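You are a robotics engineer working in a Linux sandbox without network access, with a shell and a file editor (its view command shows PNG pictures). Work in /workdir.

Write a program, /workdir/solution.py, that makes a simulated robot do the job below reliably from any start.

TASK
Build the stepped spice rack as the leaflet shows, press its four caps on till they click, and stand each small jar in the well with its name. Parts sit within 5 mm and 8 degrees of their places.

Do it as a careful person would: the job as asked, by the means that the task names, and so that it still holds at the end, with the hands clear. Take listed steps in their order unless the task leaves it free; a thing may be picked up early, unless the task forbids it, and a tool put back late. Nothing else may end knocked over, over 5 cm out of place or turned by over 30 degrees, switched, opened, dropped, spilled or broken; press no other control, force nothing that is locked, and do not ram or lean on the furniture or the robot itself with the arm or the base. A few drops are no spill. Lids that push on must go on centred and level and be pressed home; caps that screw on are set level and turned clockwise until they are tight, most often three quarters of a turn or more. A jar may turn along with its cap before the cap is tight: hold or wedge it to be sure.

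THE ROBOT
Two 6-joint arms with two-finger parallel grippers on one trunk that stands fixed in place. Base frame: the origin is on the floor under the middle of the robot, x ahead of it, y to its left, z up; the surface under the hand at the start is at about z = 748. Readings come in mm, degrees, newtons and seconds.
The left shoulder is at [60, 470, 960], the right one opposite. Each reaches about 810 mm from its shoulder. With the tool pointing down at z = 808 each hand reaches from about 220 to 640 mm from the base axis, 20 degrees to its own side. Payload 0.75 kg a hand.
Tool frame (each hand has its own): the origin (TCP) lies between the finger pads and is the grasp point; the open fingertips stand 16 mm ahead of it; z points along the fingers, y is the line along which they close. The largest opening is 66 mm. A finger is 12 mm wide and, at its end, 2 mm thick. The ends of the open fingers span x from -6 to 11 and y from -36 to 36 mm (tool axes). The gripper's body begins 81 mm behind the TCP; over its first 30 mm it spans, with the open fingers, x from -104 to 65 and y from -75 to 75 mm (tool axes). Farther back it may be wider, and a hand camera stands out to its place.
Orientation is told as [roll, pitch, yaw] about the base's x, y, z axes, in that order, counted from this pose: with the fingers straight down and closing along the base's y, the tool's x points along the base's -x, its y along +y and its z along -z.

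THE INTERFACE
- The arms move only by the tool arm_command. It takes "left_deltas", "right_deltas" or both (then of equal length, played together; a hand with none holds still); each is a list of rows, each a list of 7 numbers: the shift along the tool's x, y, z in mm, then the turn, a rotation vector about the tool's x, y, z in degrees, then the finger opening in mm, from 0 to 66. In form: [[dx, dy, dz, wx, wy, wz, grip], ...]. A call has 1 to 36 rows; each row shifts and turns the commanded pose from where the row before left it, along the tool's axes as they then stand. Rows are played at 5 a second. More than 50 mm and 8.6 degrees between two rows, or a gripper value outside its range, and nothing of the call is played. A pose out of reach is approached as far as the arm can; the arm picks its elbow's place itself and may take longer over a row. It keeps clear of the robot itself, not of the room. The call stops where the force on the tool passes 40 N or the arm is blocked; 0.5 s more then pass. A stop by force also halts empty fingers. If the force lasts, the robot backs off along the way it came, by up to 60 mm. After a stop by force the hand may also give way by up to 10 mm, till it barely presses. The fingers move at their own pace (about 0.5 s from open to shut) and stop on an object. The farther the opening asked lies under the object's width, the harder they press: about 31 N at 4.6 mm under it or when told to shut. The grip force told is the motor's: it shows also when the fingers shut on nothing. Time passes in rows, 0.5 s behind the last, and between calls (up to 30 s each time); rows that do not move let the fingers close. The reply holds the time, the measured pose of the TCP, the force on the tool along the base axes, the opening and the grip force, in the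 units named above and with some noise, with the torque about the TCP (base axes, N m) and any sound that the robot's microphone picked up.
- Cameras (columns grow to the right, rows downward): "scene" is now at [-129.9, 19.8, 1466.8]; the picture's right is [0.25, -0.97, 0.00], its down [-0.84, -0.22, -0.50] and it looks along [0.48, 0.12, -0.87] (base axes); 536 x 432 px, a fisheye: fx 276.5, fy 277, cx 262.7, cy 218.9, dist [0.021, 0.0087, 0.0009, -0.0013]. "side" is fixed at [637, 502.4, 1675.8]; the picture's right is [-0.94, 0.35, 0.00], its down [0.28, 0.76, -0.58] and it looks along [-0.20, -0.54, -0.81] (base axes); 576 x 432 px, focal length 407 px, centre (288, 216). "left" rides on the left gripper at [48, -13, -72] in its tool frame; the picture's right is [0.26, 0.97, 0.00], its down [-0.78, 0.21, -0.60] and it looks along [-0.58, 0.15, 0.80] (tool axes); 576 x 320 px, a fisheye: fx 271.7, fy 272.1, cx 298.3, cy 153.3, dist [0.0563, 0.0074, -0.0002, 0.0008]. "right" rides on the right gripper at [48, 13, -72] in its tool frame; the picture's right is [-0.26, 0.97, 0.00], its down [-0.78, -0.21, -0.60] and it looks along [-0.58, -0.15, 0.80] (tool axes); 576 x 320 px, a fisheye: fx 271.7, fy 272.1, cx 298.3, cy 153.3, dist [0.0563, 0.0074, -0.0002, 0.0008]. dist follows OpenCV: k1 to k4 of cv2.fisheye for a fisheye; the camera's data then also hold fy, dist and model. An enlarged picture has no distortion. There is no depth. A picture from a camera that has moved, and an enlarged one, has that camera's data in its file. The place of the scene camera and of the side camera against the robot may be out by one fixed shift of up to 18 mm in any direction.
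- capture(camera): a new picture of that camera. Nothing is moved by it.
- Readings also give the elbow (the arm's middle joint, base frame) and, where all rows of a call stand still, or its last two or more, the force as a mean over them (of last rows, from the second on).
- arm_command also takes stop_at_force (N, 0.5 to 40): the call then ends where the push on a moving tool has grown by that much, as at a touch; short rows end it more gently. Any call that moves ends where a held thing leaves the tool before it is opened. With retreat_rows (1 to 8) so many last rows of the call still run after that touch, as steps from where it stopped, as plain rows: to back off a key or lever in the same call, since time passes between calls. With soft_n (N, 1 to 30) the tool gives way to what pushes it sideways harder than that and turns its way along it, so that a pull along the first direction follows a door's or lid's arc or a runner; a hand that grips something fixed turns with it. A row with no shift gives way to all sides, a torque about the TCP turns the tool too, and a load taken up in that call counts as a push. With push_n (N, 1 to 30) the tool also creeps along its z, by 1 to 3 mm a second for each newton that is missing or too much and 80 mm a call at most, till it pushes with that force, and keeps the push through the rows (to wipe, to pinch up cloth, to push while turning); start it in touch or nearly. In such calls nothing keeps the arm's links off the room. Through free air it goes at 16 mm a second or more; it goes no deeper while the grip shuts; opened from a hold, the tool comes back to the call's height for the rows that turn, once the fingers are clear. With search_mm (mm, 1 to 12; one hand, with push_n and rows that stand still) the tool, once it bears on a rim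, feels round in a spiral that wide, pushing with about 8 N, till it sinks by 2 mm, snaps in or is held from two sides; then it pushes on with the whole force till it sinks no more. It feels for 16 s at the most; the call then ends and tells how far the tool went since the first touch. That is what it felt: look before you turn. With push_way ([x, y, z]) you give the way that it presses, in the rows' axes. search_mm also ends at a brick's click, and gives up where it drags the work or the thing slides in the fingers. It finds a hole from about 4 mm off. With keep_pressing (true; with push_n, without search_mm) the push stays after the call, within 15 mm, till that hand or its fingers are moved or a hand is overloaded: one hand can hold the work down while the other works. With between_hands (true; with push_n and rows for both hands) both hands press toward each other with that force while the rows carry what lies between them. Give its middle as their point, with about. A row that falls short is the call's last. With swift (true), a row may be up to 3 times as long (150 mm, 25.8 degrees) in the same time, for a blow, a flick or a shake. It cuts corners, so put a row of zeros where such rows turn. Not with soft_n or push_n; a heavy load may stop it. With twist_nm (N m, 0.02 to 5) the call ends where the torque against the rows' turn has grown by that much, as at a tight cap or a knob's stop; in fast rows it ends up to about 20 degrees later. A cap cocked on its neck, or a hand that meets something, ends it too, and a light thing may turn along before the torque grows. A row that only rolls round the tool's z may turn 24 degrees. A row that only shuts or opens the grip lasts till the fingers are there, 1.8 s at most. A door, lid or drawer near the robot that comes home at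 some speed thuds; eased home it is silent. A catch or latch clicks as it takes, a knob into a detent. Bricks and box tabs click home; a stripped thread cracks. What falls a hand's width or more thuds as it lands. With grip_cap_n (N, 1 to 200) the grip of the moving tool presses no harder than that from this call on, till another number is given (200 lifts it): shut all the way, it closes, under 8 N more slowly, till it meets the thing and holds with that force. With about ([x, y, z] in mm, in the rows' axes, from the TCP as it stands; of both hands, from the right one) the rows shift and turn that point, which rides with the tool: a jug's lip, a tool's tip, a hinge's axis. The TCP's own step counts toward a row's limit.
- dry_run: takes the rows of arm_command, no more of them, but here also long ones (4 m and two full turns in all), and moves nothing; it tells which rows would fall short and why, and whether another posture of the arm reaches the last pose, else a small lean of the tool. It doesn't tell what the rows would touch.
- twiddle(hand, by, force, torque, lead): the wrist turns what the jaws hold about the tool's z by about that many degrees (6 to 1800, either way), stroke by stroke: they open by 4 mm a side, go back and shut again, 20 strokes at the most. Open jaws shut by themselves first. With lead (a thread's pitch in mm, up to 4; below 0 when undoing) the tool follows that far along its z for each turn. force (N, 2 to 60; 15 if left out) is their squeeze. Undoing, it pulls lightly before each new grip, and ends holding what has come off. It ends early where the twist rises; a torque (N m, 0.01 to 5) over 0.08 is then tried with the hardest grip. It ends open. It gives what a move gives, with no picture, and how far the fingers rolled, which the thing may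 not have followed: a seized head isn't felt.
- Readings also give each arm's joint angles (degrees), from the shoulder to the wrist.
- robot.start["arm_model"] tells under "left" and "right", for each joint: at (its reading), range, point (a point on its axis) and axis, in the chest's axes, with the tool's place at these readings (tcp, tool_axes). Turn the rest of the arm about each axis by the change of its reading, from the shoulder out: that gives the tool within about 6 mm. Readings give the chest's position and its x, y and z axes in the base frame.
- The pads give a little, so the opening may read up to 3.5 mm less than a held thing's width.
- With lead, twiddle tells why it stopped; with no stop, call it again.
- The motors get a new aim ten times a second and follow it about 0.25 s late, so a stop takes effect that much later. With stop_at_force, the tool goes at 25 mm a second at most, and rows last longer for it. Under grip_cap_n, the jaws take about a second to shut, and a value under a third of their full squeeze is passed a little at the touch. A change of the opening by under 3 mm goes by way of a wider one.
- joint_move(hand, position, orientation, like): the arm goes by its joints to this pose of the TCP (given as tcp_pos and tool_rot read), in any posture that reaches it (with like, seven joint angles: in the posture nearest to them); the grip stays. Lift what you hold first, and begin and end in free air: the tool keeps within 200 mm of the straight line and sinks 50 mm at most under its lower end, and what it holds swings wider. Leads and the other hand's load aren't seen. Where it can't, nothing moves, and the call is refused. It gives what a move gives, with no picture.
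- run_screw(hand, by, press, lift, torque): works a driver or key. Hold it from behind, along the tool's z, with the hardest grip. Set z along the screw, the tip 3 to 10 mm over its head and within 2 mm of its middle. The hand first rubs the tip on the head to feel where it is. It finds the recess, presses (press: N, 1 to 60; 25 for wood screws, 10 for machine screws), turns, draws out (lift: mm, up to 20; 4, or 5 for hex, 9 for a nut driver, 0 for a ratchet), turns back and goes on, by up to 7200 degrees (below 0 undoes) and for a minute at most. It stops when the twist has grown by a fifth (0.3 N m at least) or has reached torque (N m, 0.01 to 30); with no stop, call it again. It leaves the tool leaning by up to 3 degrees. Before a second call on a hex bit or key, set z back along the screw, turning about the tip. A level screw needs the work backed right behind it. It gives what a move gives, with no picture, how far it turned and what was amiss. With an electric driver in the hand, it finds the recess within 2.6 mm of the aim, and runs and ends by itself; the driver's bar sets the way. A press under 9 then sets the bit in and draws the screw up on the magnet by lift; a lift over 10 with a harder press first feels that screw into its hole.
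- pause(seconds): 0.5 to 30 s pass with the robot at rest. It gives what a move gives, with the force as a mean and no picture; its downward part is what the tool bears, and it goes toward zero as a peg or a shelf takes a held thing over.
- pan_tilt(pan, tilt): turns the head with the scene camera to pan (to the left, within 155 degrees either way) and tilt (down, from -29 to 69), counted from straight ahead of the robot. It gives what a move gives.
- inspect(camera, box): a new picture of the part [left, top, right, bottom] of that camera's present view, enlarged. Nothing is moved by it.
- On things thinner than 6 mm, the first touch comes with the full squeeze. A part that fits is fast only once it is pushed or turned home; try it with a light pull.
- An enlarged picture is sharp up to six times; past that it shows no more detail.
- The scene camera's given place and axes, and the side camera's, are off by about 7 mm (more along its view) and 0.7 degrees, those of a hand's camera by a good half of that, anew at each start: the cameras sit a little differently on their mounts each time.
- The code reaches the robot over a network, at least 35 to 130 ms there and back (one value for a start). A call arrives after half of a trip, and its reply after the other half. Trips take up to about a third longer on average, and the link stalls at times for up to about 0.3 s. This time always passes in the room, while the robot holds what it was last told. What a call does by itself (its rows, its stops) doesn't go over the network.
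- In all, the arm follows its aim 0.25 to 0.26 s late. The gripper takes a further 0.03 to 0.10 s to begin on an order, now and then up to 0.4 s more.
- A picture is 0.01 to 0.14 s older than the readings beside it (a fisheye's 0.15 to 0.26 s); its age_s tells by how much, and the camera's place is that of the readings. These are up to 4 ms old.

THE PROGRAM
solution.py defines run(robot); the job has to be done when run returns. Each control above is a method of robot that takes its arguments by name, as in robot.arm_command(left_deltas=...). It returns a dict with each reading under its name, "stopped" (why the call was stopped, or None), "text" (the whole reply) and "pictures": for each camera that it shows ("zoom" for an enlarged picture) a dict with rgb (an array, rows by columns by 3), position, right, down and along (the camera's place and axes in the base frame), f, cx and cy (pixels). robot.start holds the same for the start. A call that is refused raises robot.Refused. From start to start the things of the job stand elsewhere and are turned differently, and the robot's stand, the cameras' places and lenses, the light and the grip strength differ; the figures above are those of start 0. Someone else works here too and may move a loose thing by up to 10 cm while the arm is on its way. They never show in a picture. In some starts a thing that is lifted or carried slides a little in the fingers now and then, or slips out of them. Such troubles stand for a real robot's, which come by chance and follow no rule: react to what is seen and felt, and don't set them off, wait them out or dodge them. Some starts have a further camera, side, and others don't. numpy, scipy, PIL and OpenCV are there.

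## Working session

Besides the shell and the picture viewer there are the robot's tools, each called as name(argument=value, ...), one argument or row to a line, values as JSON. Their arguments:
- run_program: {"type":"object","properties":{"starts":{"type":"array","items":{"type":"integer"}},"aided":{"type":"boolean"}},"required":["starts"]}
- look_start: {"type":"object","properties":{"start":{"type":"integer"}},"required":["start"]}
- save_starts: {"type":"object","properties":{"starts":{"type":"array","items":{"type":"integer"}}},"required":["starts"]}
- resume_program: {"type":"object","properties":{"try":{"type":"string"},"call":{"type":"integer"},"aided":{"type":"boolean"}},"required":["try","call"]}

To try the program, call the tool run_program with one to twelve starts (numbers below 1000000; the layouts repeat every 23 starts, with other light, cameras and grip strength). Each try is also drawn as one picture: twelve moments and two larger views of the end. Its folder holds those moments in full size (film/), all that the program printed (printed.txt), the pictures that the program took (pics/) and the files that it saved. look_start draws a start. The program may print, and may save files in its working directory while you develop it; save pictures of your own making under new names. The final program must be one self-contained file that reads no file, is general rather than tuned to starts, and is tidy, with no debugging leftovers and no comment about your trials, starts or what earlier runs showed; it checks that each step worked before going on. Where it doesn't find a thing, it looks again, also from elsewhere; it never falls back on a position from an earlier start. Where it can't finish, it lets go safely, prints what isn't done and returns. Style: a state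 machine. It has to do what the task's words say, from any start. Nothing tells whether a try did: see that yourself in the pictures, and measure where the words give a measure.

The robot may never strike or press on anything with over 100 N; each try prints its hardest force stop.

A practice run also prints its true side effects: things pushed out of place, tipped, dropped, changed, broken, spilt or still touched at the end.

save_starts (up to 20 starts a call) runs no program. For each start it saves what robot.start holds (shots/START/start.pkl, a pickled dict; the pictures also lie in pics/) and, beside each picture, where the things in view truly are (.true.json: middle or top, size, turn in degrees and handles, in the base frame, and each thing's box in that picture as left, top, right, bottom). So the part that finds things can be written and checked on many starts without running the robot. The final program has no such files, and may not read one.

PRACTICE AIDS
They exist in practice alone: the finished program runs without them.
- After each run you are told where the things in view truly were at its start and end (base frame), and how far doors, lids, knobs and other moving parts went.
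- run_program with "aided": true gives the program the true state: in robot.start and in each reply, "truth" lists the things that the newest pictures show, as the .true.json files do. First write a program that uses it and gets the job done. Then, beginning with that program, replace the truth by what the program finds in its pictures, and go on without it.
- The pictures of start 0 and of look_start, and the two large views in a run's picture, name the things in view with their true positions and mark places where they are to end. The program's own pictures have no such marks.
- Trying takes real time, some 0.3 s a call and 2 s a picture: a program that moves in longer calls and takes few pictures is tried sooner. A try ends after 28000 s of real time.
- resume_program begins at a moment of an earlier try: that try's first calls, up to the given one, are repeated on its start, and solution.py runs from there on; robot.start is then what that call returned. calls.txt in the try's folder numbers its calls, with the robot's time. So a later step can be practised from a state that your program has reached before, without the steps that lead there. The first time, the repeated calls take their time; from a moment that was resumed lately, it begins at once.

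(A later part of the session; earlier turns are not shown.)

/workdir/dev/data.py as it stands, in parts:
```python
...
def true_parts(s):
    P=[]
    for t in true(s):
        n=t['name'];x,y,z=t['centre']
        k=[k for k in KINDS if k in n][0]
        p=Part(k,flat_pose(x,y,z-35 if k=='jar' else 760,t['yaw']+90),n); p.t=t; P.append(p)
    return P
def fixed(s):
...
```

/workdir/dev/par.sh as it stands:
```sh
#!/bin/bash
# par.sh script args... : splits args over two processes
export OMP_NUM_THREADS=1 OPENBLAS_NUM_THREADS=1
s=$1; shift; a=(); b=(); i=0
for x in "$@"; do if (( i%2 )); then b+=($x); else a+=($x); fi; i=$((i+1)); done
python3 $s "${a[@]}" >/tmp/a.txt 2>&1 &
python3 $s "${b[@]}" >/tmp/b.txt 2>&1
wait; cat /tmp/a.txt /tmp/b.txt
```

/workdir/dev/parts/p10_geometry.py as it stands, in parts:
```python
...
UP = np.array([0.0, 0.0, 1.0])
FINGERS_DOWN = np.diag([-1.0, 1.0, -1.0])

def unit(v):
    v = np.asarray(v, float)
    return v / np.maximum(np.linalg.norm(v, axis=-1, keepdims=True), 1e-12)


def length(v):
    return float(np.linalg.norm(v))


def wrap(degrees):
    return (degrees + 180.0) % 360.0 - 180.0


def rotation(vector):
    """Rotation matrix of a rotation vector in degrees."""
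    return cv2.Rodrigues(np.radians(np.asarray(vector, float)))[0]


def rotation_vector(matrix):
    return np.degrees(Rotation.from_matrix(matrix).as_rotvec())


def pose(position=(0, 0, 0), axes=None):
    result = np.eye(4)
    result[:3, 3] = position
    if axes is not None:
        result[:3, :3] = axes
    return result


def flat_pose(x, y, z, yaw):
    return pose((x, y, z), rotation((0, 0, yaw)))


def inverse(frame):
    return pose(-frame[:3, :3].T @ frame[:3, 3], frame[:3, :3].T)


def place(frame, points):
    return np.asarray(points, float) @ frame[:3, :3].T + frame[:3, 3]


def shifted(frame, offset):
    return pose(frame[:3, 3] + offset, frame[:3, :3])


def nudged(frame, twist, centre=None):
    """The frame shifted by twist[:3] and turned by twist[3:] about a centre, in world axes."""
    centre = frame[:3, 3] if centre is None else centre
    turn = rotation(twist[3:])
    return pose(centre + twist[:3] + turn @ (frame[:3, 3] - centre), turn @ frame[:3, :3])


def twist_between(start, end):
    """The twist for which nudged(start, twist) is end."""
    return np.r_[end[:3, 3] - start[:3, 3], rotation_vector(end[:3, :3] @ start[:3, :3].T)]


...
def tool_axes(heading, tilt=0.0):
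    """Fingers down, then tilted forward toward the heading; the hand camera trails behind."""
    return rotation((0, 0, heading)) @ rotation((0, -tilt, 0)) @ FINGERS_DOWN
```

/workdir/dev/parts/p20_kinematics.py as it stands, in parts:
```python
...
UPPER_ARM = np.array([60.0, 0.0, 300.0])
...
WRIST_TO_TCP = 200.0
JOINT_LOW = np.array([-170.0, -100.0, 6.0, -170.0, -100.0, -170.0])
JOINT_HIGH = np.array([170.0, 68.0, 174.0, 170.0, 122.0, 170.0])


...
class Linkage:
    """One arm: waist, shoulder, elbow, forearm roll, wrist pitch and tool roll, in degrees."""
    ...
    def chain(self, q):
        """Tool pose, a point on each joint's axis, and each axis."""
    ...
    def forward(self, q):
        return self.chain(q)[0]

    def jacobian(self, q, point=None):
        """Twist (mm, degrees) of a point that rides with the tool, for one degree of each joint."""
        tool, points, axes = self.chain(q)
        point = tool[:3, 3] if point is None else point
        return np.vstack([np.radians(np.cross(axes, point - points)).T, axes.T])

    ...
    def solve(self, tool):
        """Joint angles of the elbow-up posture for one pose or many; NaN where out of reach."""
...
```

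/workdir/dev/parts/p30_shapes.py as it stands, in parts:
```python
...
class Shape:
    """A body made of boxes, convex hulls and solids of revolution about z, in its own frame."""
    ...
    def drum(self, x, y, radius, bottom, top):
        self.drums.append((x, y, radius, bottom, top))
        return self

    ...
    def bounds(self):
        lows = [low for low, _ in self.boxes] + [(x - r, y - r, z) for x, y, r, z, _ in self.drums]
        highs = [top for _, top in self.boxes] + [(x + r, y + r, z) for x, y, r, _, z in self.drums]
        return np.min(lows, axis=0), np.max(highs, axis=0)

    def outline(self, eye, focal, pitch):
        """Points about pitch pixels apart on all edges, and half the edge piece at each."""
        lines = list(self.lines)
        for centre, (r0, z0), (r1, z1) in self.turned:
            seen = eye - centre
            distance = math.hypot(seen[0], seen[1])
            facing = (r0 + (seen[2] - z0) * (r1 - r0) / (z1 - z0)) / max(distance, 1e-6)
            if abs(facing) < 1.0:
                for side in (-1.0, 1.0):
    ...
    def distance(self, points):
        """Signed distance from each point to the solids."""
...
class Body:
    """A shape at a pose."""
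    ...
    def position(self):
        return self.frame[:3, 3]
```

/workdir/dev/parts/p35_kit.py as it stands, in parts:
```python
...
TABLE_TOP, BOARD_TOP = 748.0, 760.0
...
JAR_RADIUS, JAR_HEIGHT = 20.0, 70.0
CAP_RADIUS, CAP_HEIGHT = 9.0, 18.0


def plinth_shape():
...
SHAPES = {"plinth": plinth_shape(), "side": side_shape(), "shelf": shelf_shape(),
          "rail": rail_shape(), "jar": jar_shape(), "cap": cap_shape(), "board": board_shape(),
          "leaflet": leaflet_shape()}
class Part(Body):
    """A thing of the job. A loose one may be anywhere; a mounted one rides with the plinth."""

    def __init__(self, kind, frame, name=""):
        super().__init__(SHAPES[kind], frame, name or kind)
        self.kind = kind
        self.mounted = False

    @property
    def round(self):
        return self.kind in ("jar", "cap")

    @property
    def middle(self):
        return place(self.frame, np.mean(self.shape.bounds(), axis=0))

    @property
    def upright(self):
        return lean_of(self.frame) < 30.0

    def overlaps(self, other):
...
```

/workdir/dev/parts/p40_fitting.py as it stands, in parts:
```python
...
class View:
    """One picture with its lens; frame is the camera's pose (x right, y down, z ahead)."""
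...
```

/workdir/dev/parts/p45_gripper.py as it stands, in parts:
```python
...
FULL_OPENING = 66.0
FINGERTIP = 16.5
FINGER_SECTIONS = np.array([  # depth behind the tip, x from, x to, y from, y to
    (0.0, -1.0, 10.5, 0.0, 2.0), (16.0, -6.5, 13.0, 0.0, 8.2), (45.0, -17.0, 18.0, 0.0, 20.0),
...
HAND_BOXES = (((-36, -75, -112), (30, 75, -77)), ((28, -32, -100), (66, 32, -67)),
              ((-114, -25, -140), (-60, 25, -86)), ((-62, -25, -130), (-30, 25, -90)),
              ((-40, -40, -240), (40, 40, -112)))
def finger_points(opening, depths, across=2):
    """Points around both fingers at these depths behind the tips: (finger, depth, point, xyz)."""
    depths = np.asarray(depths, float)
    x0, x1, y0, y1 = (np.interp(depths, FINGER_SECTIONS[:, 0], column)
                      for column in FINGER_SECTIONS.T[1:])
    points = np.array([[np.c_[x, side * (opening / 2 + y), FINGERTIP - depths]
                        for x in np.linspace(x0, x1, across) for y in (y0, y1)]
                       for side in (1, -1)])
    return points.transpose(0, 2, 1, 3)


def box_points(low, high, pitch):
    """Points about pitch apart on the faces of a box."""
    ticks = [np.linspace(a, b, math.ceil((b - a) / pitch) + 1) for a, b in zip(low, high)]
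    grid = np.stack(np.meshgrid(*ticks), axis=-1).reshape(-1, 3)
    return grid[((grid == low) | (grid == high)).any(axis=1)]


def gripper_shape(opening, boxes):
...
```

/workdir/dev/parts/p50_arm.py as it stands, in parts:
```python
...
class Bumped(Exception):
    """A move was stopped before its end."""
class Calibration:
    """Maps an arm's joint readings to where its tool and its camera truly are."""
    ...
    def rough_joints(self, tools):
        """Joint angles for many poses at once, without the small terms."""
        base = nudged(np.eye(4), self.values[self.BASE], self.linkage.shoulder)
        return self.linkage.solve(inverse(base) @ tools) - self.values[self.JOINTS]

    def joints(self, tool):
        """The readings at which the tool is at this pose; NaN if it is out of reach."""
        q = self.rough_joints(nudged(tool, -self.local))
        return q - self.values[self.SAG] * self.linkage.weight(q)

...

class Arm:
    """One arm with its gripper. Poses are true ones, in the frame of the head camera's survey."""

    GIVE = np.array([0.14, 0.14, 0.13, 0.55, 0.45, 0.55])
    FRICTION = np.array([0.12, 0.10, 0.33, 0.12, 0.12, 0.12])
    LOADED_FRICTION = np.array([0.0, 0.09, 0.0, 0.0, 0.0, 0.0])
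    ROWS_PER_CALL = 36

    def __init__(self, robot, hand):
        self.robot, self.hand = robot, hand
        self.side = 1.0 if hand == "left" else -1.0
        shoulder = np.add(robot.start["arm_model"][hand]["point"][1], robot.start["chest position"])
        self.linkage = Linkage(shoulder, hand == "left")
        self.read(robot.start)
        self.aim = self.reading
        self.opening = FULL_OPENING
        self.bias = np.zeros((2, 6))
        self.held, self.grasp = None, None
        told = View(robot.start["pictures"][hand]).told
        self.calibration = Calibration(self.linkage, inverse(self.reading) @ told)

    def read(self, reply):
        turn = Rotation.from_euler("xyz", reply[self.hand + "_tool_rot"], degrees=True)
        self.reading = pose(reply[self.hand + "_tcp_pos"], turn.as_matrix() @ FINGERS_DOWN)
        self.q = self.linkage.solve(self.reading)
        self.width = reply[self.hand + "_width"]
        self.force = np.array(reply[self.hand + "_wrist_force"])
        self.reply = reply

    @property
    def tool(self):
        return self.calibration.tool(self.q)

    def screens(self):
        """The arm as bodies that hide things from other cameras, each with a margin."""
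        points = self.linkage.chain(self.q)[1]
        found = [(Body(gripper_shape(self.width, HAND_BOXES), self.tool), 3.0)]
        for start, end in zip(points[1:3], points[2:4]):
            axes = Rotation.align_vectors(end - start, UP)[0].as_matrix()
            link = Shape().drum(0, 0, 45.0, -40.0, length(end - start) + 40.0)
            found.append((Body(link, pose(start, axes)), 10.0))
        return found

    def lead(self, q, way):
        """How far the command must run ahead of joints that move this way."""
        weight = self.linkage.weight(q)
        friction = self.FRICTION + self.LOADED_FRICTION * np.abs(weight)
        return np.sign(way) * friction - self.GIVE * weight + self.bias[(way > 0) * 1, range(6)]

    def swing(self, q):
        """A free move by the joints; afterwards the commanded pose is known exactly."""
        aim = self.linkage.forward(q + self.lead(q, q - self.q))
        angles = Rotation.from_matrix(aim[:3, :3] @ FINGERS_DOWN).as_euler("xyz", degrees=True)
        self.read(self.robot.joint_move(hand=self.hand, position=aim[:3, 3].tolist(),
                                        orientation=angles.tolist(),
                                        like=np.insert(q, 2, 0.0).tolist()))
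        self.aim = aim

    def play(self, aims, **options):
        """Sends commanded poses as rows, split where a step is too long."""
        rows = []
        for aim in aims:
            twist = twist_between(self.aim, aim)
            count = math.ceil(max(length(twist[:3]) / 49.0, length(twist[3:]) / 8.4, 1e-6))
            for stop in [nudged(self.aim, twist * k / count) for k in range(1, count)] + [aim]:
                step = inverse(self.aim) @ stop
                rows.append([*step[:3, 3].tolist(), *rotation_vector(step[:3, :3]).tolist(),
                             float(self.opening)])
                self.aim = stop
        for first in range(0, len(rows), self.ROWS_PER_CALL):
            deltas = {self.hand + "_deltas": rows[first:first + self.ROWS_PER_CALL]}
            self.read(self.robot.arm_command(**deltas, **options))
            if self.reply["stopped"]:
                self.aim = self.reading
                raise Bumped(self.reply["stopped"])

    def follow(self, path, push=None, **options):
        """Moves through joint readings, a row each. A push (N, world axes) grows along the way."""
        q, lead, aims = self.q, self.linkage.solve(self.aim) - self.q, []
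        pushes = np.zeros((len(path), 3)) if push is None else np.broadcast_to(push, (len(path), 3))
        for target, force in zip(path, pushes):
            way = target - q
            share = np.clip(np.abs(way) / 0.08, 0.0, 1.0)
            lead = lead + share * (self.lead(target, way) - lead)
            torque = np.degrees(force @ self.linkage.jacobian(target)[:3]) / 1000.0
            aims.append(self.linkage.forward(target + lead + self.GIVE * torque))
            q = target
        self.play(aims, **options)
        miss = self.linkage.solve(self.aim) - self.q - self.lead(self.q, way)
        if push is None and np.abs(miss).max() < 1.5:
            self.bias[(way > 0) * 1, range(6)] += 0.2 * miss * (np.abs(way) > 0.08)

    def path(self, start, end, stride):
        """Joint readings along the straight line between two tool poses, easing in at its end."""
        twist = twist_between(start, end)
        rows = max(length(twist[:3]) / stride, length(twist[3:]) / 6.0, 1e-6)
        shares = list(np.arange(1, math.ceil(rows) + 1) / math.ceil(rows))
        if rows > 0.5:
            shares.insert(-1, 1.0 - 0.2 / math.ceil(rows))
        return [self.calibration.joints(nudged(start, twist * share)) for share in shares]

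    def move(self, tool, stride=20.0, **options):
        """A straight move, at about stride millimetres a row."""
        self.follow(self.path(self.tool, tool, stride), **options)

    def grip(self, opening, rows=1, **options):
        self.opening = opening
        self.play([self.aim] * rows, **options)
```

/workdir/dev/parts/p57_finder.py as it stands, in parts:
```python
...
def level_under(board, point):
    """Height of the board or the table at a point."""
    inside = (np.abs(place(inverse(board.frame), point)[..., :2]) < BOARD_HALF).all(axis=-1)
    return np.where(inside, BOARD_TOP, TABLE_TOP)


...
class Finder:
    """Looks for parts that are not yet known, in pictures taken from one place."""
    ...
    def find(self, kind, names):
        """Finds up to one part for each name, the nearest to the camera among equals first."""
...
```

```bash
cd /workdir
ls runs; cat runs/018_start4/solution.py; cat runs/018_start4/log.txt | head -70; cat solution.py
```

```text
002_start1
004_start0
005_start0
006_start11
006_start12
006_start14
006_start2
007_start0
007_start13
007_start22
008_start0
009_start3
009_start9
010_start3
010_start9
011_start3
012_start3
013_start3
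014_start0
015_start0
016_start0
017_start0
018_start0
018_start1
018_start10
018_start13
018_start2
018_start3
018_start4
018_start5
018_start6
018_start7
018_start8
018_start9
019_start11
019_start12
019_start14
019_start15
019_start16
019_start19
019_start20
020_start17
020_start18
020_start21
020_start22
021_start23
021_start24
021_start26
021_start29
import sys,os; sys.path.insert(0,'/workdir/dev')
from exp import *
START=int(os.getcwd().split('start')[-1])
def survey(robot):
    W=World(robot)
    for a in W.arms: a.swing(a.linkage.solve(pose((150,720*a.side,1100),tool_axes(60*a.side))))
    W.head.wide=View(robot.capture(camera='scene')['pictures']['scene'])
    V=W.head.tiles()
    for v in V+[W.head.wide]: v.tone=None
    pickle.dump((W.head.wide,V,[(a.q,a.linkage) for a in W.arms]),open('tiles.pkl','wb'))
def pick(W,a,S,g,opening,lift=40,slip=.4):
    T=S.frame@g
    go(a,shifted(T,[0,0,110])); a.opening=opening
    a.move(T@pose((0,0,-70))); show(W.look(a,[S],(.5,.5,0),(.3,0,.3)),'pre'); T=S.frame@g
    a.move(T,10); log('at',rel(T,a.tool))
    a.grip(0); log('width',a.width,rel(T,a.tool))
    a.held=S; a.grasp=inverse(S.frame)@a.tool
    a.move(shifted(a.tool,[0,0,lift]),10); show(W.look(a,head=(a.held.middle,190),slip=slip),'held'); log('grasp',rel(g,a.grasp),a.width)
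def side(W,a,S):
    P=W.plinth
    g=pose((21,0,58),tool_axes(0,20 if a.side>0 else 15))
    pick(W,a,S,g,40)
    Gf=lambda: P.frame@pose((0,SIDE_Y*a.side,PLINTH_HEIGHT)); G=Gf()
    e=-1
    C=lambda x,y,z,t: G@pose((e*(75+x),y,z),about_y(e*t))@pose((-75*e,0,0))
    a.move(shifted(a.tool,[0,0,40]))
    a.move(C(-5,0,60,4)@a.grasp)
    def at(*k): return a.calibration.joints(C(*k)@a.grasp)
    def state(): return rel(G@pose((75*e,0,0)),a.tool@inverse(a.grasp)@pose((75*e,0,0)))
    a.move(C(-5,0,15,4)@a.grasp,10)
    show(W.look(a,W.rack(),(.7,.7,0),(0,0,.2),.4,head=(G[:3,3]+(0,-30*a.side,30),140)),'hover'); G=Gf(); log('  seen',state(),'grasp',rel(g,a.grasp))
    a.follow([at(-5,0,z,4) for z in (10,6,3,1,-1,-3,-5,-7,-8)]); log('down',state(),a.force)
    for k in range(4):
        if state()[2]<-6: break
        w=np.r_[np.linspace(0,1,6)[1:],np.linspace(1,0,4)[1:]]*(3+k//2*1.5)*(-1)**k
        a.follow([at(-5,u,-9,4) for u in w],push=[0,0,-1]); log('   sweep',k,state(),a.force)
    y=state()[1]
    a.follow([at(x,y,-10,4) for x in (-4,-2,0,2,4,5)],push=[0,0,0]); log('   drag',state(),a.force)
    a.follow([at(4,y,z,t) for z,t in ((-11,3),(-11.5,2),(-12,1),(-12.5,0),(-14,0))],push=[0,0,-2]); log('   level',state(),a.force)
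    a.follow([a.q],push=np.zeros(3)); a.grip(30); a.held=None
    a.move(shifted(a.tool,[0,0,90])); S.frame=shifted(G,[0,0,-12])
    ax=tool_axes(-55*a.side,10); go(a,pose(S.middle-150*ax[:,2]+40*ax[:,0],ax))
    rack=W.rack(); show(W.look(a,rack+[S],(3,2,0),(0,0,.7)),'rack'); G=Gf()
    show(W.look(a,[S],(3,1,3),(1.5,2.5,.5),head=(G[:3,3]+(0,-30*a.side,30),140)),'after'); log('seen',rel(G,S.frame)); S.mounted=True
    a.move(shifted(a.tool,[-100,0,20])); park(a)
def shelf(W,a,S,peg,off,tilt,trials):
    sides=sorted([p for p in W.parts if p.kind=='side'],key=lambda p:-p.position[1])
    go(a,pose((400,300,1000),tool_axes(-20)))
    if np.cos(np.radians(yaw_of(S.frame)-90))<0: log('flipped')
    g=pose((0,off,5),tool_axes(-90,tilt))@pose((-4.5,0,-FINGERTIP))
    pick(W,a,S,g,66,40,1.5)
    a.move(shifted(a.tool,[0,0,120]))
    def Gf():
        A,B=[place(s.frame,(peg[0],0,peg[1]+PEG_HEIGHT)) for s in sides]
        return flat_pose(*((A+B)/2),math.degrees(math.atan2(*(A-B)[1::-1]))-90)
    G=Gf(); flip=np.eye(4)
    go(a,shifted(G,[0,0,110])@flip@a.grasp)
    def at(x,y,z): return a.calibration.joints(G@pose((x,y,z))@flip@a.grasp)
    def state():
        F=inverse(G)@a.tool@inverse(a.grasp)@flip; return np.r_[place(F,(0,145,0))-(0,145,0),place(F,(0,-145,0))+(0,145,0)]
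    def look(tag,slip):
        show(W.look(a,W.rack(),(.7,.7,0),(0,0,.2),slip,head=(G[:3,3]+(0,0,10),200)),tag); return Gf()
    for k,(dx,dy) in enumerate(trials):
        a.move(shifted(G,[0,0,40])@flip@a.grasp,15)
        a.move(shifted(G,[0,0,14])@flip@a.grasp,10); G=look('hover',1); log('TRIAL',dx,dy,state(),'grasp',rel(g,a.grasp))
        a.follow([at(dx,dy,z) for z in (10,7,4.5,3,2)]); log('  above',state(),a.force)
        a.follow([at(dx,dy,z) for z in (1,0,-1,-2,-4,-6,-8,-10)]); log('  down',state(),a.force)
        G=look('down',2); s=state(); log('  seen',s,'grasp',rel(g,a.grasp))
        for j in range(4):
            if max(s[2],s[5])<-3: break
            w=np.r_[np.linspace(0,1,6)[1:],np.linspace(1,0,4)[1:]]*(-1)**j; z=min(s[2],s[5],0)/2-8
            a.follow([at(dx+u*3*(j<2),dy+u*7*(j>=2),z) for u in w],push=[0,0,0]); log('   sweep',j,state(),a.force)
            G=look('swept',2); s=state(); log('   seen',s,'grasp',rel(g,a.grasp))
    s=state(); a.follow([at(s[0]/2+s[3]/2,s[1],z) for z in (-14,-18,-22,-25,-27)],push=[0,0,-1]); log('  seat',state(),a.force)
    a.follow([a.q],push=np.zeros(3)); a.grip(66); a.held=None; S.frame=shifted(G,[0,0,-24])@flip
    a.move(shifted(a.tool,[0,0,90])); show(W.look(a,[S],(1,1,4),(1.5,1,.5),head=(G[:3,3],200)),'after'); log('seen',rel(G@flip,S.frame)); S.mounted=True
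def run(robot):
    if START not in (0,3,13): return survey(robot)
    survey(robot)
    robot=attach(robot)
    W=aided_world(robot); L,R=W.arms
    P=W.plinth
    sides=sorted([p for p in W.parts if p.kind=='side'],key=lambda p:-p.position[1])
    for a,S in zip(W.arms,sides):
        go(a,pose((330,250*a.side,1020),tool_axes(-40*a.side)))
        for f in W.calibrate(a,[P.position+(-70,y*a.side,20) for y in (0,130)]+[P.position+(-130,220*a.side,0)]): show(f,'cal')
        side(W,a,S)
    save(W,'sides')
    shelf(W,L,[p for p in W.parts if 'light' in p.name][0],LOW_PEG,50,25,[(0,0),(0,0),(2,0),(0,2.5),(0,0)])
    save(W,'shelf')
import sys,os; sys.path.insert(0,'/workdir/dev')
from exp import *
START=int(os.getcwd().split('start')[-1])
def run(robot):
    W=World(robot)
    for a in W.arms: a.swing(a.linkage.solve(pose((150,720*a.side,1100),tool_axes(60*a.side))))
    a=W.arms[START%2]; rng=np.random.default_rng(START); D=[]
    a.swing(a.linkage.solve(pose((400,250*a.side,1050),tool_axes(-20*a.side))))
    for n in range(16):
        while True:
            T=pose((rng.uniform(330,600),rng.uniform(-20,450)*a.side,rng.uniform(950,990)),tool_axes(rng.uniform(-100,40)*a.side,rng.uniform(-5,30)))
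            if comfortable(a.linkage.solve(T)) and comfortable(a.linkage.solve(shifted(T,[0,0,-50]))): break
        for k in range(6):
            if k: T=nudged(T,np.r_[rng.normal(0,1.5,2),[0,-25,-10,-5,rng.choice([-3,0,8]),-6][k],rng.normal(0,.3,3)])
            q=a.linkage.solve(T); q0=a.q; t0=a.reply['time_s']
            try: a.swing(q)
            except robot.Refused as e: log('refused',e); continue
            q1=a.q; t1=a.reply['time_s']; r1=a.reply['text']; a.read(robot.pause(seconds=.5))
            D.append(dict(k=k,q0=q0,goal=q,cmd=a.linkage.solve(a.aim),q1=q1,q2=a.q,dt=t1-t0,L=a.linkage,force=a.force))
            log(n,k,'%.1f'%(t1-t0),twist_between(T,a.reading),a.q-q)
    log(r1); pickle.dump(D,open('D.pkl','wb'))
```

```bash
cd /workdir/dev; python3 - <<'E'
p='parts/p50_arm.py'; s=open(p).read()
s=s[:s.index("class Arm:")]+'''class Arm:
    """One arm with its gripper. Poses are true ones, in the frame of the head camera's survey."""

    GIVE = np.array([0.14, 0.14, 0.13, 0.55, 0.45, 0.55])
    FRICTION = np.array([0.17, 0.10, 0.37, 0.15, 0.15, 0.15])
    LOADED_FRICTION = np.array([0.0, 0.09, 0.0, 0.0, 0.0, 0.0])
    ROWS_PER_CALL = 36

    def __init__(self, robot, hand):
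        self.robot, self.hand = robot, hand
        self.side = 1.0 if hand == "left" else -1.0
        shoulder = np.add(robot.start["arm_model"][hand]["point"][1], robot.start["chest position"])
        self.linkage = Linkage(shoulder, hand == "left")
        self.read(robot.start)
        self.aim = self.reading
        self.opening = FULL_OPENING
        self.held, self.grasp = None, None
        told = View(robot.start["pictures"][hand]).told
        self.calibration = Calibration(self.linkage, inverse(self.reading) @ told)
        self.parking = self.linkage.solve(pose((150.0, 720.0 * self.side, 1100.0),
                                               tool_axes(60.0 * self.side)))

    def read(self, reply):
        turn = Rotation.from_euler("xyz", reply[self.hand + "_tool_rot"], degrees=True)
        self.reading = pose(reply[self.hand + "_tcp_pos"], turn.as_matrix() @ FINGERS_DOWN)
        self.q = self.linkage.solve(self.reading)
        self.width = reply[self.hand + "_width"]
        self.force = np.array(reply[self.hand + "_wrist_force"])
        self.reply = reply

    @property
    def tool(self):
        return self.calibration.tool(self.q)

    @property
    def load(self):
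        """The pose of the held part."""
        return self.tool @ inverse(self.grasp)

    def screens(self):
        """The arm as bodies that hide things from other cameras, each with a margin."""
        points = self.linkage.chain(self.q)[1]
        found = [(Body(gripper_shape(self.width, HAND_BOXES), self.tool), 3.0)]
        for start, end in zip(points[1:3], points[2:4]):
            axes = Rotation.align_vectors(end - start, UP)[0].as_matrix()
            link = Shape().drum(0, 0, LINK_RADIUS, -40.0, length(end - start) + 40.0)
            found.append((Body(link, pose(start, axes)), 10.0))
        return found

    def yielding(self, q, force, point=None):
        """How far the joints give way to a force on the tool."""
        return self.GIVE * np.degrees(force @ self.linkage.jacobian(q, point)[:3]) / 1000.0

    def lead(self, q, way):
        """How far the command must run ahead of joints that move this way."""
        weight = self.linkage.weight(q)
        friction = self.FRICTION + self.LOADED_FRICTION * np.abs(weight)
        lead = np.sign(way) * friction - self.GIVE * weight
        if self.held:
            middle = place(self.linkage.forward(q) @ inverse(self.grasp), self.held.shape.middle)
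            lead += self.yielding(q, WEIGHTS[self.held.kind] * UP, middle)
        return lead

    def swing(self, q):
        """A move by the joints through free air; unlike rows, it leaves no drift in the command."""
        aim = self.linkage.forward(q + self.lead(q, q - self.q))
        angles = Rotation.from_matrix(aim[:3, :3] @ FINGERS_DOWN).as_euler("xyz", degrees=True)
        try:
            self.read(self.robot.joint_move(hand=self.hand, position=aim[:3, 3].tolist(),
                                            orientation=angles.tolist(),
                                            like=np.insert(q, 2, 0.0).tolist()))
        except self.robot.Refused as e:
            log("   REFUSED", e)
            return self.travel([q])
        self.aim = self.reading if self.reply["stopped"] else aim
        if self.reply["stopped"]:
            raise Bumped(self.reply["stopped"])

    def play(self, aims, **options):
        """Sends commanded poses as rows, split where a step is too long."""
        rows = []
        for aim in aims:
            twist = twist_between(self.aim, aim)
            count = math.ceil(max(length(twist[:3]) / 49.0, length(twist[3:]) / 8.4, 1e-6))
            for stop in [nudged(self.aim, twist * k / count) for k in range(1, count)] + [aim]:
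                step = inverse(self.aim) @ stop
                rows.append([*step[:3, 3].tolist(), *rotation_vector(step[:3, :3]).tolist(),
                             float(self.opening)])
                self.aim = stop
        for first in range(0, len(rows), self.ROWS_PER_CALL):
            deltas = {self.hand + "_deltas": rows[first:first + self.ROWS_PER_CALL]}
            self.read(self.robot.arm_command(**deltas, **options))
            if self.reply["stopped"]:
                self.aim = self.reading
                raise Bumped(self.reply["stopped"])

    def follow(self, path, push=(0.0, 0.0, 0.0), **options):
        """Moves through joint readings, a row each, with a push (N, world axes) at the tool."""
        if not np.isfinite(path).all():
            raise Bumped("out of reach")
        q, lead, aims = self.q, self.linkage.solve(self.aim) - self.q, []
        friction = lead - self.lead(q, np.zeros(6))
        for target, force in zip(path, np.broadcast_to(push, (len(path), 3))):
            way = target - q
            lead = self.lead(target, np.zeros(6))
            most = self.lead(target, np.ones(6)) - lead
            friction = np.clip(friction + 2.0 * most * way / 0.16, -most, most)
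            aims.append(self.linkage.forward(target + lead + friction
                                             + self.yielding(target, force)))
            q = target
        self.play(aims, **options)

    def travel(self, stations):
        """Rows along straight lines in joint space, easing in and out."""
        fine = np.vstack([np.linspace(a, b, 40) for a, b in zip([self.q, *stations], stations)])
        tools = np.array([self.linkage.forward(q) for q in fine])
        steps = np.abs(np.diff(tools, axis=0))
        effort = np.maximum(np.linalg.norm(steps[:, :3, 3], axis=1) / 42.0,
                            np.linalg.norm(steps[:, :3, :3], axis=(1, 2)) / 0.18)
        effort = np.r_[0.0, np.cumsum(effort + 1e-9)]
        rows = math.ceil(effort[-1]) + 2
        pace = np.minimum(np.minimum(np.arange(rows), np.arange(rows)[::-1]) + 1.0, 3.0)
        marks = effort[-1] * np.cumsum(pace) / pace.sum()
        self.follow(np.array([np.interp(marks, effort, joint) for joint in fine.T]).T)

    def go(self, tool):
        """A short move through free air."""
        q = self.calibration.joints(tool)
        if not np.isfinite(q).all():
            raise Bumped("out of reach")
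        self.swing(q)

    def slide(self, tools, push=(0.0, 0.0, 0.0)):
        """A move in touch with things, a row for each tool pose."""
        self.follow(np.array([self.calibration.joints(tool) for tool in tools]), push)

    def grip(self, opening, **options):
        self.opening = opening
        self.play([self.aim], **options)


'''
open(p,'w').write(s)
p='parts/p45_gripper.py'; s=open(p).read()
s=s.replace("FINGERTIP = 16.5\n","FINGERTIP = np.array([4.5, 0.0, 16.5])\nLINK_RADIUS = 45.0\n").replace("FINGERTIP - depths","FINGERTIP[2] - depths")
open(p,'w').write(s)
p='parts/p30_shapes.py'; s=open(p).read()
s=s.replace('''    def outline(self''','''    @property
    def middle(self):
        return np.mean(self.bounds(), axis=0)

    def outline(self''')
open(p,'w').write(s)
p='parts/p35_kit.py'; s=open(p).read()
s=s.replace("np.mean(self.shape.bounds(), axis=0))","self.shape.middle)")
s=s.replace("CAP_RADIUS, CAP_HEIGHT = 9.0, 18.0\n",'''CAP_RADIUS, CAP_HEIGHT = 9.0, 18.0
WEIGHTS = {"side": 0.7, "shelf": 1.3, "rail": 0.3, "jar": 0.7, "cap": 0.0}
''')
open(p,'w').write(s)
p='parts/p10_geometry.py'; s=open(p).read()
s=s.replace('''def unit(v):''','''LOGFILE = [None]  # DEV


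def log(*words):  # DEV
    if LOGFILE[0]:  # DEV
        print(*words, file=LOGFILE[0], flush=True)  # DEV


def unit(v):''')
open(p,'w').write(s)
E
cat > parts/p70_planning.py <<'E'
# ----------------------------------------------------------------------------------------------
# Planning: where there is room, how a part can be held, and by which transfers it gets home
# ----------------------------------------------------------------------------------------------

JOINT_LOW = np.array([-120.0, -70.0, 15.0, -160.0, 8.0, -168.0])
JOINT_HIGH = np.array([150.0, 67.0, 160.0, 160.0, 120.0, 168.0])
HOVER = {"side": 35.0, "shelf": 35.0, "rail": 35.0, "jar": 35.0, "cap": 30.0}
HAND_POINTS = np.vstack([box_points(low, high, 22.0) for low, high in HAND_BOXES])


def strain(q):
    """How awkward a posture is: 0 is easy, 3 is barely usable, infinite is out of reach."""
    spare = np.minimum(q - JOINT_LOW, JOINT_HIGH - q)
    cost = (np.maximum(1.0 - spare / (25.0, 20.0, 30.0, 30.0, 22.0, 20.0), 0.0) ** 2).sum(axis=-1)
    return np.where((spare > 0.0).all(axis=-1), 6.0 * cost, np.inf)


def body_points(shape, pitch=8.0):
    """Points on the solids of a shape."""
    points = [box_points(low, high, pitch) for low, high in shape.boxes]
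    return np.vstack(points + shape.corners())


class Terrain:
    """The height of whatever stands on the bench, for keeping the hand clear of it."""

    STEP, LOW, HIGH = 2.0, np.array([60.0, -800.0]), np.array([1100.0, 800.0])

    def __init__(self, parts):
        self.height = np.full(self.cells(self.HIGH), TABLE_TOP, np.float32)
        solids = [place(part.frame, corners) for part in parts for corners in part.shape.corners()]
        for corners in sorted(solids, key=lambda points: points[:, 2].max()):
            outline = cv2.convexHull(self.cells(corners)[:, ::-1].astype(np.int32))
            cv2.fillConvexPoly(self.height, outline, float(corners[:, 2].max()))
        self.widened = {}

    def cells(self, points):
        return np.rint((points[..., :2] - self.LOW) / self.STEP).astype(int)

    def level(self, points, margin):
        """The greatest height within a margin around each point."""
        if margin not in self.widened:
            size = 2 * round(margin / self.STEP) + 1
            brush = cv2.getStructuringElement(cv2.MORPH_ELLIPSE, (size, size))
            self.widened[margin] = cv2.dilate(self.height, brush)
        cells = np.clip(self.cells(points), 0, np.array(self.height.shape) - 1)
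        return self.widened[margin][cells[..., 0], cells[..., 1]]

    def gap(self, frames, points, margin):
        """For each frame, the least height of its points over the things within a margin."""
        world = points @ frames[:, :3, :3].transpose(0, 2, 1) + frames[:, None, :3, 3]
        return (world[..., 2] - self.level(world, margin)).min(axis=1)

    def finger_gap(self, tools, opening, margin):
        depths = (0, 5, 10, 16, 23, 31, 40, 50, 62, 76, 92)
        return self.gap(tools, finger_points(opening, depths, 4).reshape(-1, 3), margin)

    def arm_gap(self, arm, q, tools, margin):
        """As gap, for the gripper's body and the forearm."""
        wrists = tools[:, :3, 3] - WRIST_TO_TCP * tools[:, :3, 2]
        forearm = np.linspace(wrists, arm.linkage.elbow(q), 7)
        below = forearm[..., 2] - LINK_RADIUS - self.level(forearm, LINK_RADIUS)
        return np.minimum(self.gap(tools, HAND_POINTS, margin), below.min(axis=0))


class Grasp:
    """The tool's pose in a part's frame, the width between the fingers, and how poor a hold it is."""

    def __init__(self, point, axes, depth, width, cost):
        self.tool = pose(point, axes) @ pose(depth * UP - FINGERTIP)
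        self.width, self.cost = width, cost


def grasps_for(kind):
    """All ways to hold a part; the fingers always close across its own vertical."""
    found = []
    for tilt in range(-30, 61, 10):
        lean, dip = (tilt / 45.0) ** 2 + (tilt < 0) * 0.8, 5.7 * abs(math.sin(math.radians(tilt)))
        if kind == "side":
            found += [Grasp((x, 0, z), tool_axes(heading, tilt), 0.0, 10.0, lean + cost)
                      for heading in (0, 180)
                      for x, z, cost in ((15, 42, 0.0), (38, 50, 0.6), (-2, 56, 0.6), (63, 70, 2.0))]
        elif kind in ("shelf", "rail"):
            width, z = (56.0, 2.5) if kind == "shelf" else (10.0, 4.0)
            found += [Grasp((0, y, z + dip), tool_axes(heading, tilt), 0.0, width,
                            lean + (y / 75.0) ** 2)
                      for heading in (-90, 90) for y in range(-120, 121, 20)]
        elif kind == "jar":
            found.append(Grasp((0, 0, 62), tool_axes(0, tilt), 6.0, 2 * JAR_RADIUS, lean))
        else:
            found.append(Grasp((0, 0, 11), tool_axes(0, tilt), 5.0, 2 * CAP_RADIUS, lean))
    for tilt in (*range(-150, -29, 15), *range(30, 151, 15)):
        if kind == "jar":
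            found.append(Grasp((0, 0, 42), tool_axes(0, tilt), 8.0, 2 * JAR_RADIUS, 1.5))
        elif kind == "cap":
            found.append(Grasp((0, 0, 9), tool_axes(0, tilt), 3.0, 2 * CAP_RADIUS, 2.0))
    return [grasp for grasp in found
            if SHAPES[kind].distance(place(grasp.tool, HAND_POINTS)).min() > 9.0]


GRASPS = {kind: grasps_for(kind) for kind in HOVER}
SYMMETRIES = {kind: np.array([flat_pose(0, 0, 0, turn) for turn in range(0, 360, step)])
              for kind, step in (("side", 360), ("shelf", 360), ("rail", 180), ("jar", 10),
                                 ("cap", 15))}


class Transfer:
    """One arm takes a part at one pose and puts it down at another."""

    def __init__(self, arm, grasp, start, end, final, cost):
        self.arm, self.grasp, self.start, self.end = arm, grasp, start, end
        self.final, self.cost = final, cost


class Planner:
    """Finds the cheapest chain of transfers for one part, by way of free places on the bench."""

    TRANSFER, HOPE, LONGEST = 5.0, 0.6, 4

    def __init__(self, arms, part, others):
        self.arms, self.part, self.others = arms, part, others
        self.board = next(other for other in others if other.kind == "board")
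        self.terrain = Terrain(others)
        self.grasps = GRASPS[part.kind]

    def rate(self, arm, frame):
        """The cost of holding the part at this pose: a row for each symmetry, a column a grasp."""
        kind = self.part.kind
        tools = (frame @ SYMMETRIES[kind])[:, None] @ np.array([g.tool for g in self.grasps])
        cost = np.full(tools.shape[:2], np.inf)
        usable = (tools[..., 2, 2] < -0.42) & (np.abs(tools[..., 2, 1]) < 0.3)
        tools = tools[usable]
        q = arm.calibration.rough_joints(tools)
        raised = arm.calibration.rough_joints(pose(HOVER[kind] * UP) @ tools)
        costs = strain(q) + 0.25 * strain(raised) + 4.0 * tools[:, 2, 1] ** 2
        usable[usable] = reached = np.isfinite(costs)
        tools, q, costs = tools[reached], q[reached], costs[reached]
        if len(tools):
            opening, terrain = self.grasps[0].width + 4.0, self.terrain
            costs[terrain.finger_gap(tools, opening, 0.0) < -0.5] = np.inf
            costs[terrain.arm_gap(arm, q, tools, 8.0) < 4.0] = np.inf
            for margin in (2.0, 4.0, 8.0):
                costs += 3.0 / margin * (terrain.finger_gap(tools, opening, margin) < -0.5)
            cost[usable] = costs + 1.0 * (terrain.arm_gap(arm, q, tools, 18.0) < 10.0)
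        return cost

    def free_places(self, avoid=None):
        """Poses in which the part would rest on the board or the table with room around it."""
        kind = self.part.kind
        rests = [flat_pose(0, 0, 0, yaw) for yaw in ([0] if self.part.round else range(0, 360, 30))]
        pitch = 25.0 if self.part.round else 40.0
        if self.part.round and not self.part.upright:
            low, high = self.part.shape.bounds()
            lying = pose((-high[2] / 2, 0, high[0]), rotation((0, 90, 0)))
            rests += [flat_pose(0, 0, 0, yaw) @ lying for yaw in range(0, 360, 45)]
            pitch = 55.0
        ticks = [np.arange(low + 25.0, high - 25.0, pitch) for low, high in zip(TABLE_LOW, TABLE_HIGH)]
        spots = place(self.board.frame, [(x, y, 0.0) for x, y in itertools.product(*ticks)])
        spots[:, 2] = level_under(self.board, spots)
        frames = np.array([shifted(rest, spot) for spot in spots for rest in rests])
        frames = np.concatenate([frames, [self.part.frame @ flat_pose(0, 0, 0, 180)]])
        points = body_points(self.part.shape, 12.0)
        world = points @ frames[:, :3, :3].transpose(0, 2, 1) + frames[:, None, :3, 3]
        floor = world[..., 2].min(axis=1, keepdims=True)
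        local = place(inverse(self.board.frame), world)[..., :2]
        free = ((local > TABLE_LOW + 10.0) & (local < TABLE_HIGH - 10.0)).all(axis=(1, 2))
        free &= (self.terrain.level(world, 8.0) < floor + 2.5).all(axis=1)
        borne = level_under(self.board, world) > floor - 2.5
        free &= borne.mean(axis=1) > (0.99 if kind != "shelf" else 0.8)
        if avoid is not None:
            free &= avoid(world)
        return list(frames[free])

    def route(self, goal=None, avoid=None):
        """Transfers to the goal, or without one to any free place; None if there are none."""
        places = [self.part.frame] + ([goal] if goal is not None else [])
        rated = {}
        if goal is not None:
            direct = self.cheapest(places, rated, [1])
            if direct and direct[0].cost < 2 * self.TRANSFER + 3.0:
                return direct
        places += self.free_places(avoid)
        return self.cheapest(places, rated, [1] if goal is not None else range(1, len(places)))

    def cheapest(self, places, rated, ends):
        """Shortest paths over hoped-for costs, which are worked out as paths come to use them."""
        own = np.array([grasp.cost for grasp in self.grasps])
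        spots = np.array([place(frame, self.part.shape.middle) for frame in places])
        costs = np.empty((len(self.arms), len(places), len(own)))
        for hand, arm in enumerate(self.arms):
            away = np.linalg.norm(spots - arm.linkage.shoulder, axis=1)
            hope = self.HOPE + np.maximum(away - 560.0, 0.0) / 60.0 + np.where(away > 900, np.inf, 0)
            costs[hand] = hope[:, None]
        detour = np.linalg.norm(spots[:, None] - spots[:2], axis=2).sum(axis=1) / 400.0
        detour[:2] = 0.0
        wanted = [(hand, spot) for hand in range(len(self.arms)) for spot in (0, ends[0])]
        while True:
            for hand, spot in wanted:
                if (hand, spot) not in rated:
                    rated[hand, spot] = self.rate(self.arms[hand], places[spot])
                costs[hand, spot] = rated[hand, spot].min(axis=0)
            best = np.r_[0.0, np.full(len(places) - 1, np.inf)]
            legs, finishes = [], []
            for _ in range(self.LONGEST):
                taken = best[:, None] + costs
                holding = taken.min(axis=1) + own + self.TRANSFER
                put = (holding[:, None] + costs).transpose(1, 0, 2).reshape(len(places), -1)
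                legs.append((taken.argmin(axis=1), put.argmin(axis=1)))
                best = put.min(axis=1) + detour
                finishes.append(best[ends])
            count, end = np.unravel_index(np.argmin(finishes), np.shape(finishes))
            total, spot, steps = finishes[count][end], ends[end], []
            if not np.isfinite(total):
                return None
            for sources, choices in legs[count::-1]:
                hand, grasp = divmod(choices[spot], len(own))
                steps.insert(0, (hand, grasp, sources[hand, grasp], spot))
                spot = sources[hand, grasp]
            wanted = [(hand, spot) for hand, _, *spots in steps for spot in spots
                      if (hand, spot) not in rated or costs[hand, spot, 0] != rated[hand, spot][:, 0].min()]
            if not wanted:
                break
        symmetries = SYMMETRIES[self.part.kind]
        return [Transfer(self.arms[hand], self.grasps[grasp],
                         *(places[spot] @ symmetries[rated[hand, spot][:, grasp].argmin()]
                           for spot in (start, end)), end == 1 and len(ends) == 1, total)
                for hand, grasp, start, end in steps]
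E
python3 - <<'E'
p='/workdir/dev/parts/p20_kinematics.py'; s=open(p).read()
s=s.replace('''JOINT_LOW = np.array([-170.0, -100.0, 6.0, -170.0, -100.0, -170.0])
JOINT_HIGH = np.array([170.0, 68.0, 174.0, 170.0, 122.0, 170.0])
''','')
s=s.replace('''    def jacobian(''','''    def elbow(self, q):
        """The elbow's position for many postures at once."""
        azimuth = np.radians(self.sign * q[:, 0])
        slope = np.radians(q[:, 1]) + math.atan2(UPPER_ARM[0], UPPER_ARM[2])
        return self.shoulder + length(UPPER_ARM) * np.c_[
            np.sin(slope) * np.cos(azimuth), np.sin(slope) * np.sin(azimuth), np.cos(slope)]

    def jacobian(''')
open(p,'w').write(s)
E
cat > t23.py <<'E'
from data import *
import sys
for s in map(int,sys.argv[1:]):
    wide,V=fixed(s); S=[p for p in true_parts(s) if p.kind=='side']
    board=Part('board',flat_pose(*(S[0].position+S[1].position)/2,wrap(S[0].t['yaw']-180))@pose((105,0,0)))
    F=Finder(V,[board]); P=[]
    for kind,names in STOCK.items(): P+=F.find(kind,names)
    out=[board]+[p for p in P if p.kind in('leaflet','cap')]
    for q in true_parts(s):
        q.name=q.name.replace('small ','').replace(' jar','') if q.kind in('jar','shelf') else q.kind
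        if q.t['tilt'] and q.kind=='shelf': q.frame=[p for p in P if p.name==q.name][0].frame; q.frame=shifted(q.frame,q.t['centre']-q.middle)
        elif q.t['tilt']:
            a=np.radians(q.t['yaw']+90); d=np.array([np.cos(a),np.sin(a),0])
            if d@(np.array(q.t['centre'])-board.position)<0: d=-d
            q.frame=pose(q.t['centre']-35*d,np.c_[-UP,np.cross(d,-UP),d])
        out.append(q)
    pickle.dump([(p.kind,p.frame,p.name) for p in out],open('/workdir/data/layout%d.pkl'%s,'wb'))
E
./par.sh t23.py $(seq 0 22)
```

```text
(no output)
```

```bash
cd /workdir/dev; cat >> data.py <<'E'
class FakeRobot:
    def __init__(s): s.start=pickle.load(open('/workdir/shots/0/start.pkl','rb'))
def layout(s):
    P=[Part(k,f,n) for k,f,n in pickle.load(open('/workdir/data/layout%d.pkl'%s,'rb'))]
    return P
E
cat > t24.py <<'E'
from data import *
import sys,time
R=FakeRobot(); arms=[Arm(R,h) for h in HANDS]
def jobs():
    J=[('side',(0,y,8)) for y in (145,-145)]+[('light shelf',(-42.4,0,38)),('dark shelf',(21,0,86))]
    J+=[('cap',(x,y,z+22)) for x,z in (LOW_PEG,HIGH_PEG) for y in (145,-145)]+[('rail',(63.5,0,113))]
    for n,(x,z) in (('dark shelf',HIGH_PEG),('light shelf',LOW_PEG)):
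        J+=[(j,(x,(2-i)*51,z+14)) for i,j in list(enumerate(WELLS[n]))[::-1]]
    return J
for arg in sys.argv[1:]:
    s,*d=map(int,arg.split(',')); P=layout(s); pl=[p for p in P if p.kind=='plinth'][0]; out=[]; t0=time.time()
    if d: pl.frame=shifted(pl.frame,(*d,0))
    for name,at in jobs():
        G=pl.frame@pose(at); C=[p for p in P if p.name==name and not p.mounted]
        if not C: P.append(Part('cap',G)); P[-1].mounted=True; continue
        rs=[(Planner(arms,p,[o for o in P if o is not p]).route(G),p) for p in sorted(C,key=lambda p:length(p.position-G[:3,3]))[:2]]
        ok=[(r,p) for r,p in rs if r]
        if ok:
            r,p=min(ok,key=lambda e:e[0][0].cost); out.append('%s %s%.0f'%(name[:4],''.join(t.arm.hand[0] for t in r),r[0].cost-5*len(r)))
        else:
            p=rs[0][1]; pp=Planner(arms,p,[o for o in P if o is not p]); a=min(pp.rate(a,p.frame).min() for a in arms); b=min(pp.rate(a,G).min() for a in arms)
            out.append('%s FAIL(%.0f,%.0f)'%(name[:4],a,b))
        p.frame=G; p.mounted=True
    print(arg,'(%d,%d)'%tuple(pl.position[:2]),'%.0fs'%(time.time()-t0),', '.join(out),flush=True)
E
./par.sh t24.py 4 6 0 22 13 15
```

```text
4 (500,90) 6s side l0, side r4, ligh l0, dark l1, cap FAIL(inf,0), cap r0, cap rl6, cap FAIL(inf,0), rail l1, rose r1, suma r1, curr rl1, popp l0, cinn rl2, pepp r0, turm r0, dill r9, papr l4, salt rl1
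0 (550,-60) 32s side l1, side r0, ligh l5, dark ll11, cap r5, cap r0, cap r7, rail lr7, rose r0, suma r0, curr r1, popp r1, cinn r8, pepp r0, turm r0, dill r1, papr r1, salt r2
13 (500,-10) 4s side l0, side r0, ligh l1, dark l4, cap l4, cap rr5, cap FAIL(inf,0), rail l2, rose r0, suma r0, curr r0, popp r7, cinn rl2, pepp r0, turm r0, dill r2, papr r1, salt r2
6 (500,90) 6s side l0, side r4, ligh l0, dark l1, cap l2, cap r0, cap rl2, cap FAIL(inf,0), rail l1, rose r0, suma r1, curr rl2, popp rl8, cinn rl3, pepp r0, turm r0, dill r2, papr rl3, salt l0
22 (550,40) 24s side l0, side r2, ligh l1, dark l9, cap rl2, cap r0, cap rl3, cap r1, rail l6, rose r0, suma r1, curr rl3, popp rl2, cinn rl2, pepp r1, turm r0, dill r2, papr r6, salt l0
15 (490,99) 6s side r1, side l1, ligh l1, dark l0, cap r1, cap rl2, cap FAIL(inf,0), rail l2, rose rl2, suma r7, curr r1, popp r0, cinn r0, pepp rl2, turm rl14, dill l5, papr FAIL(0,inf), salt r2
```

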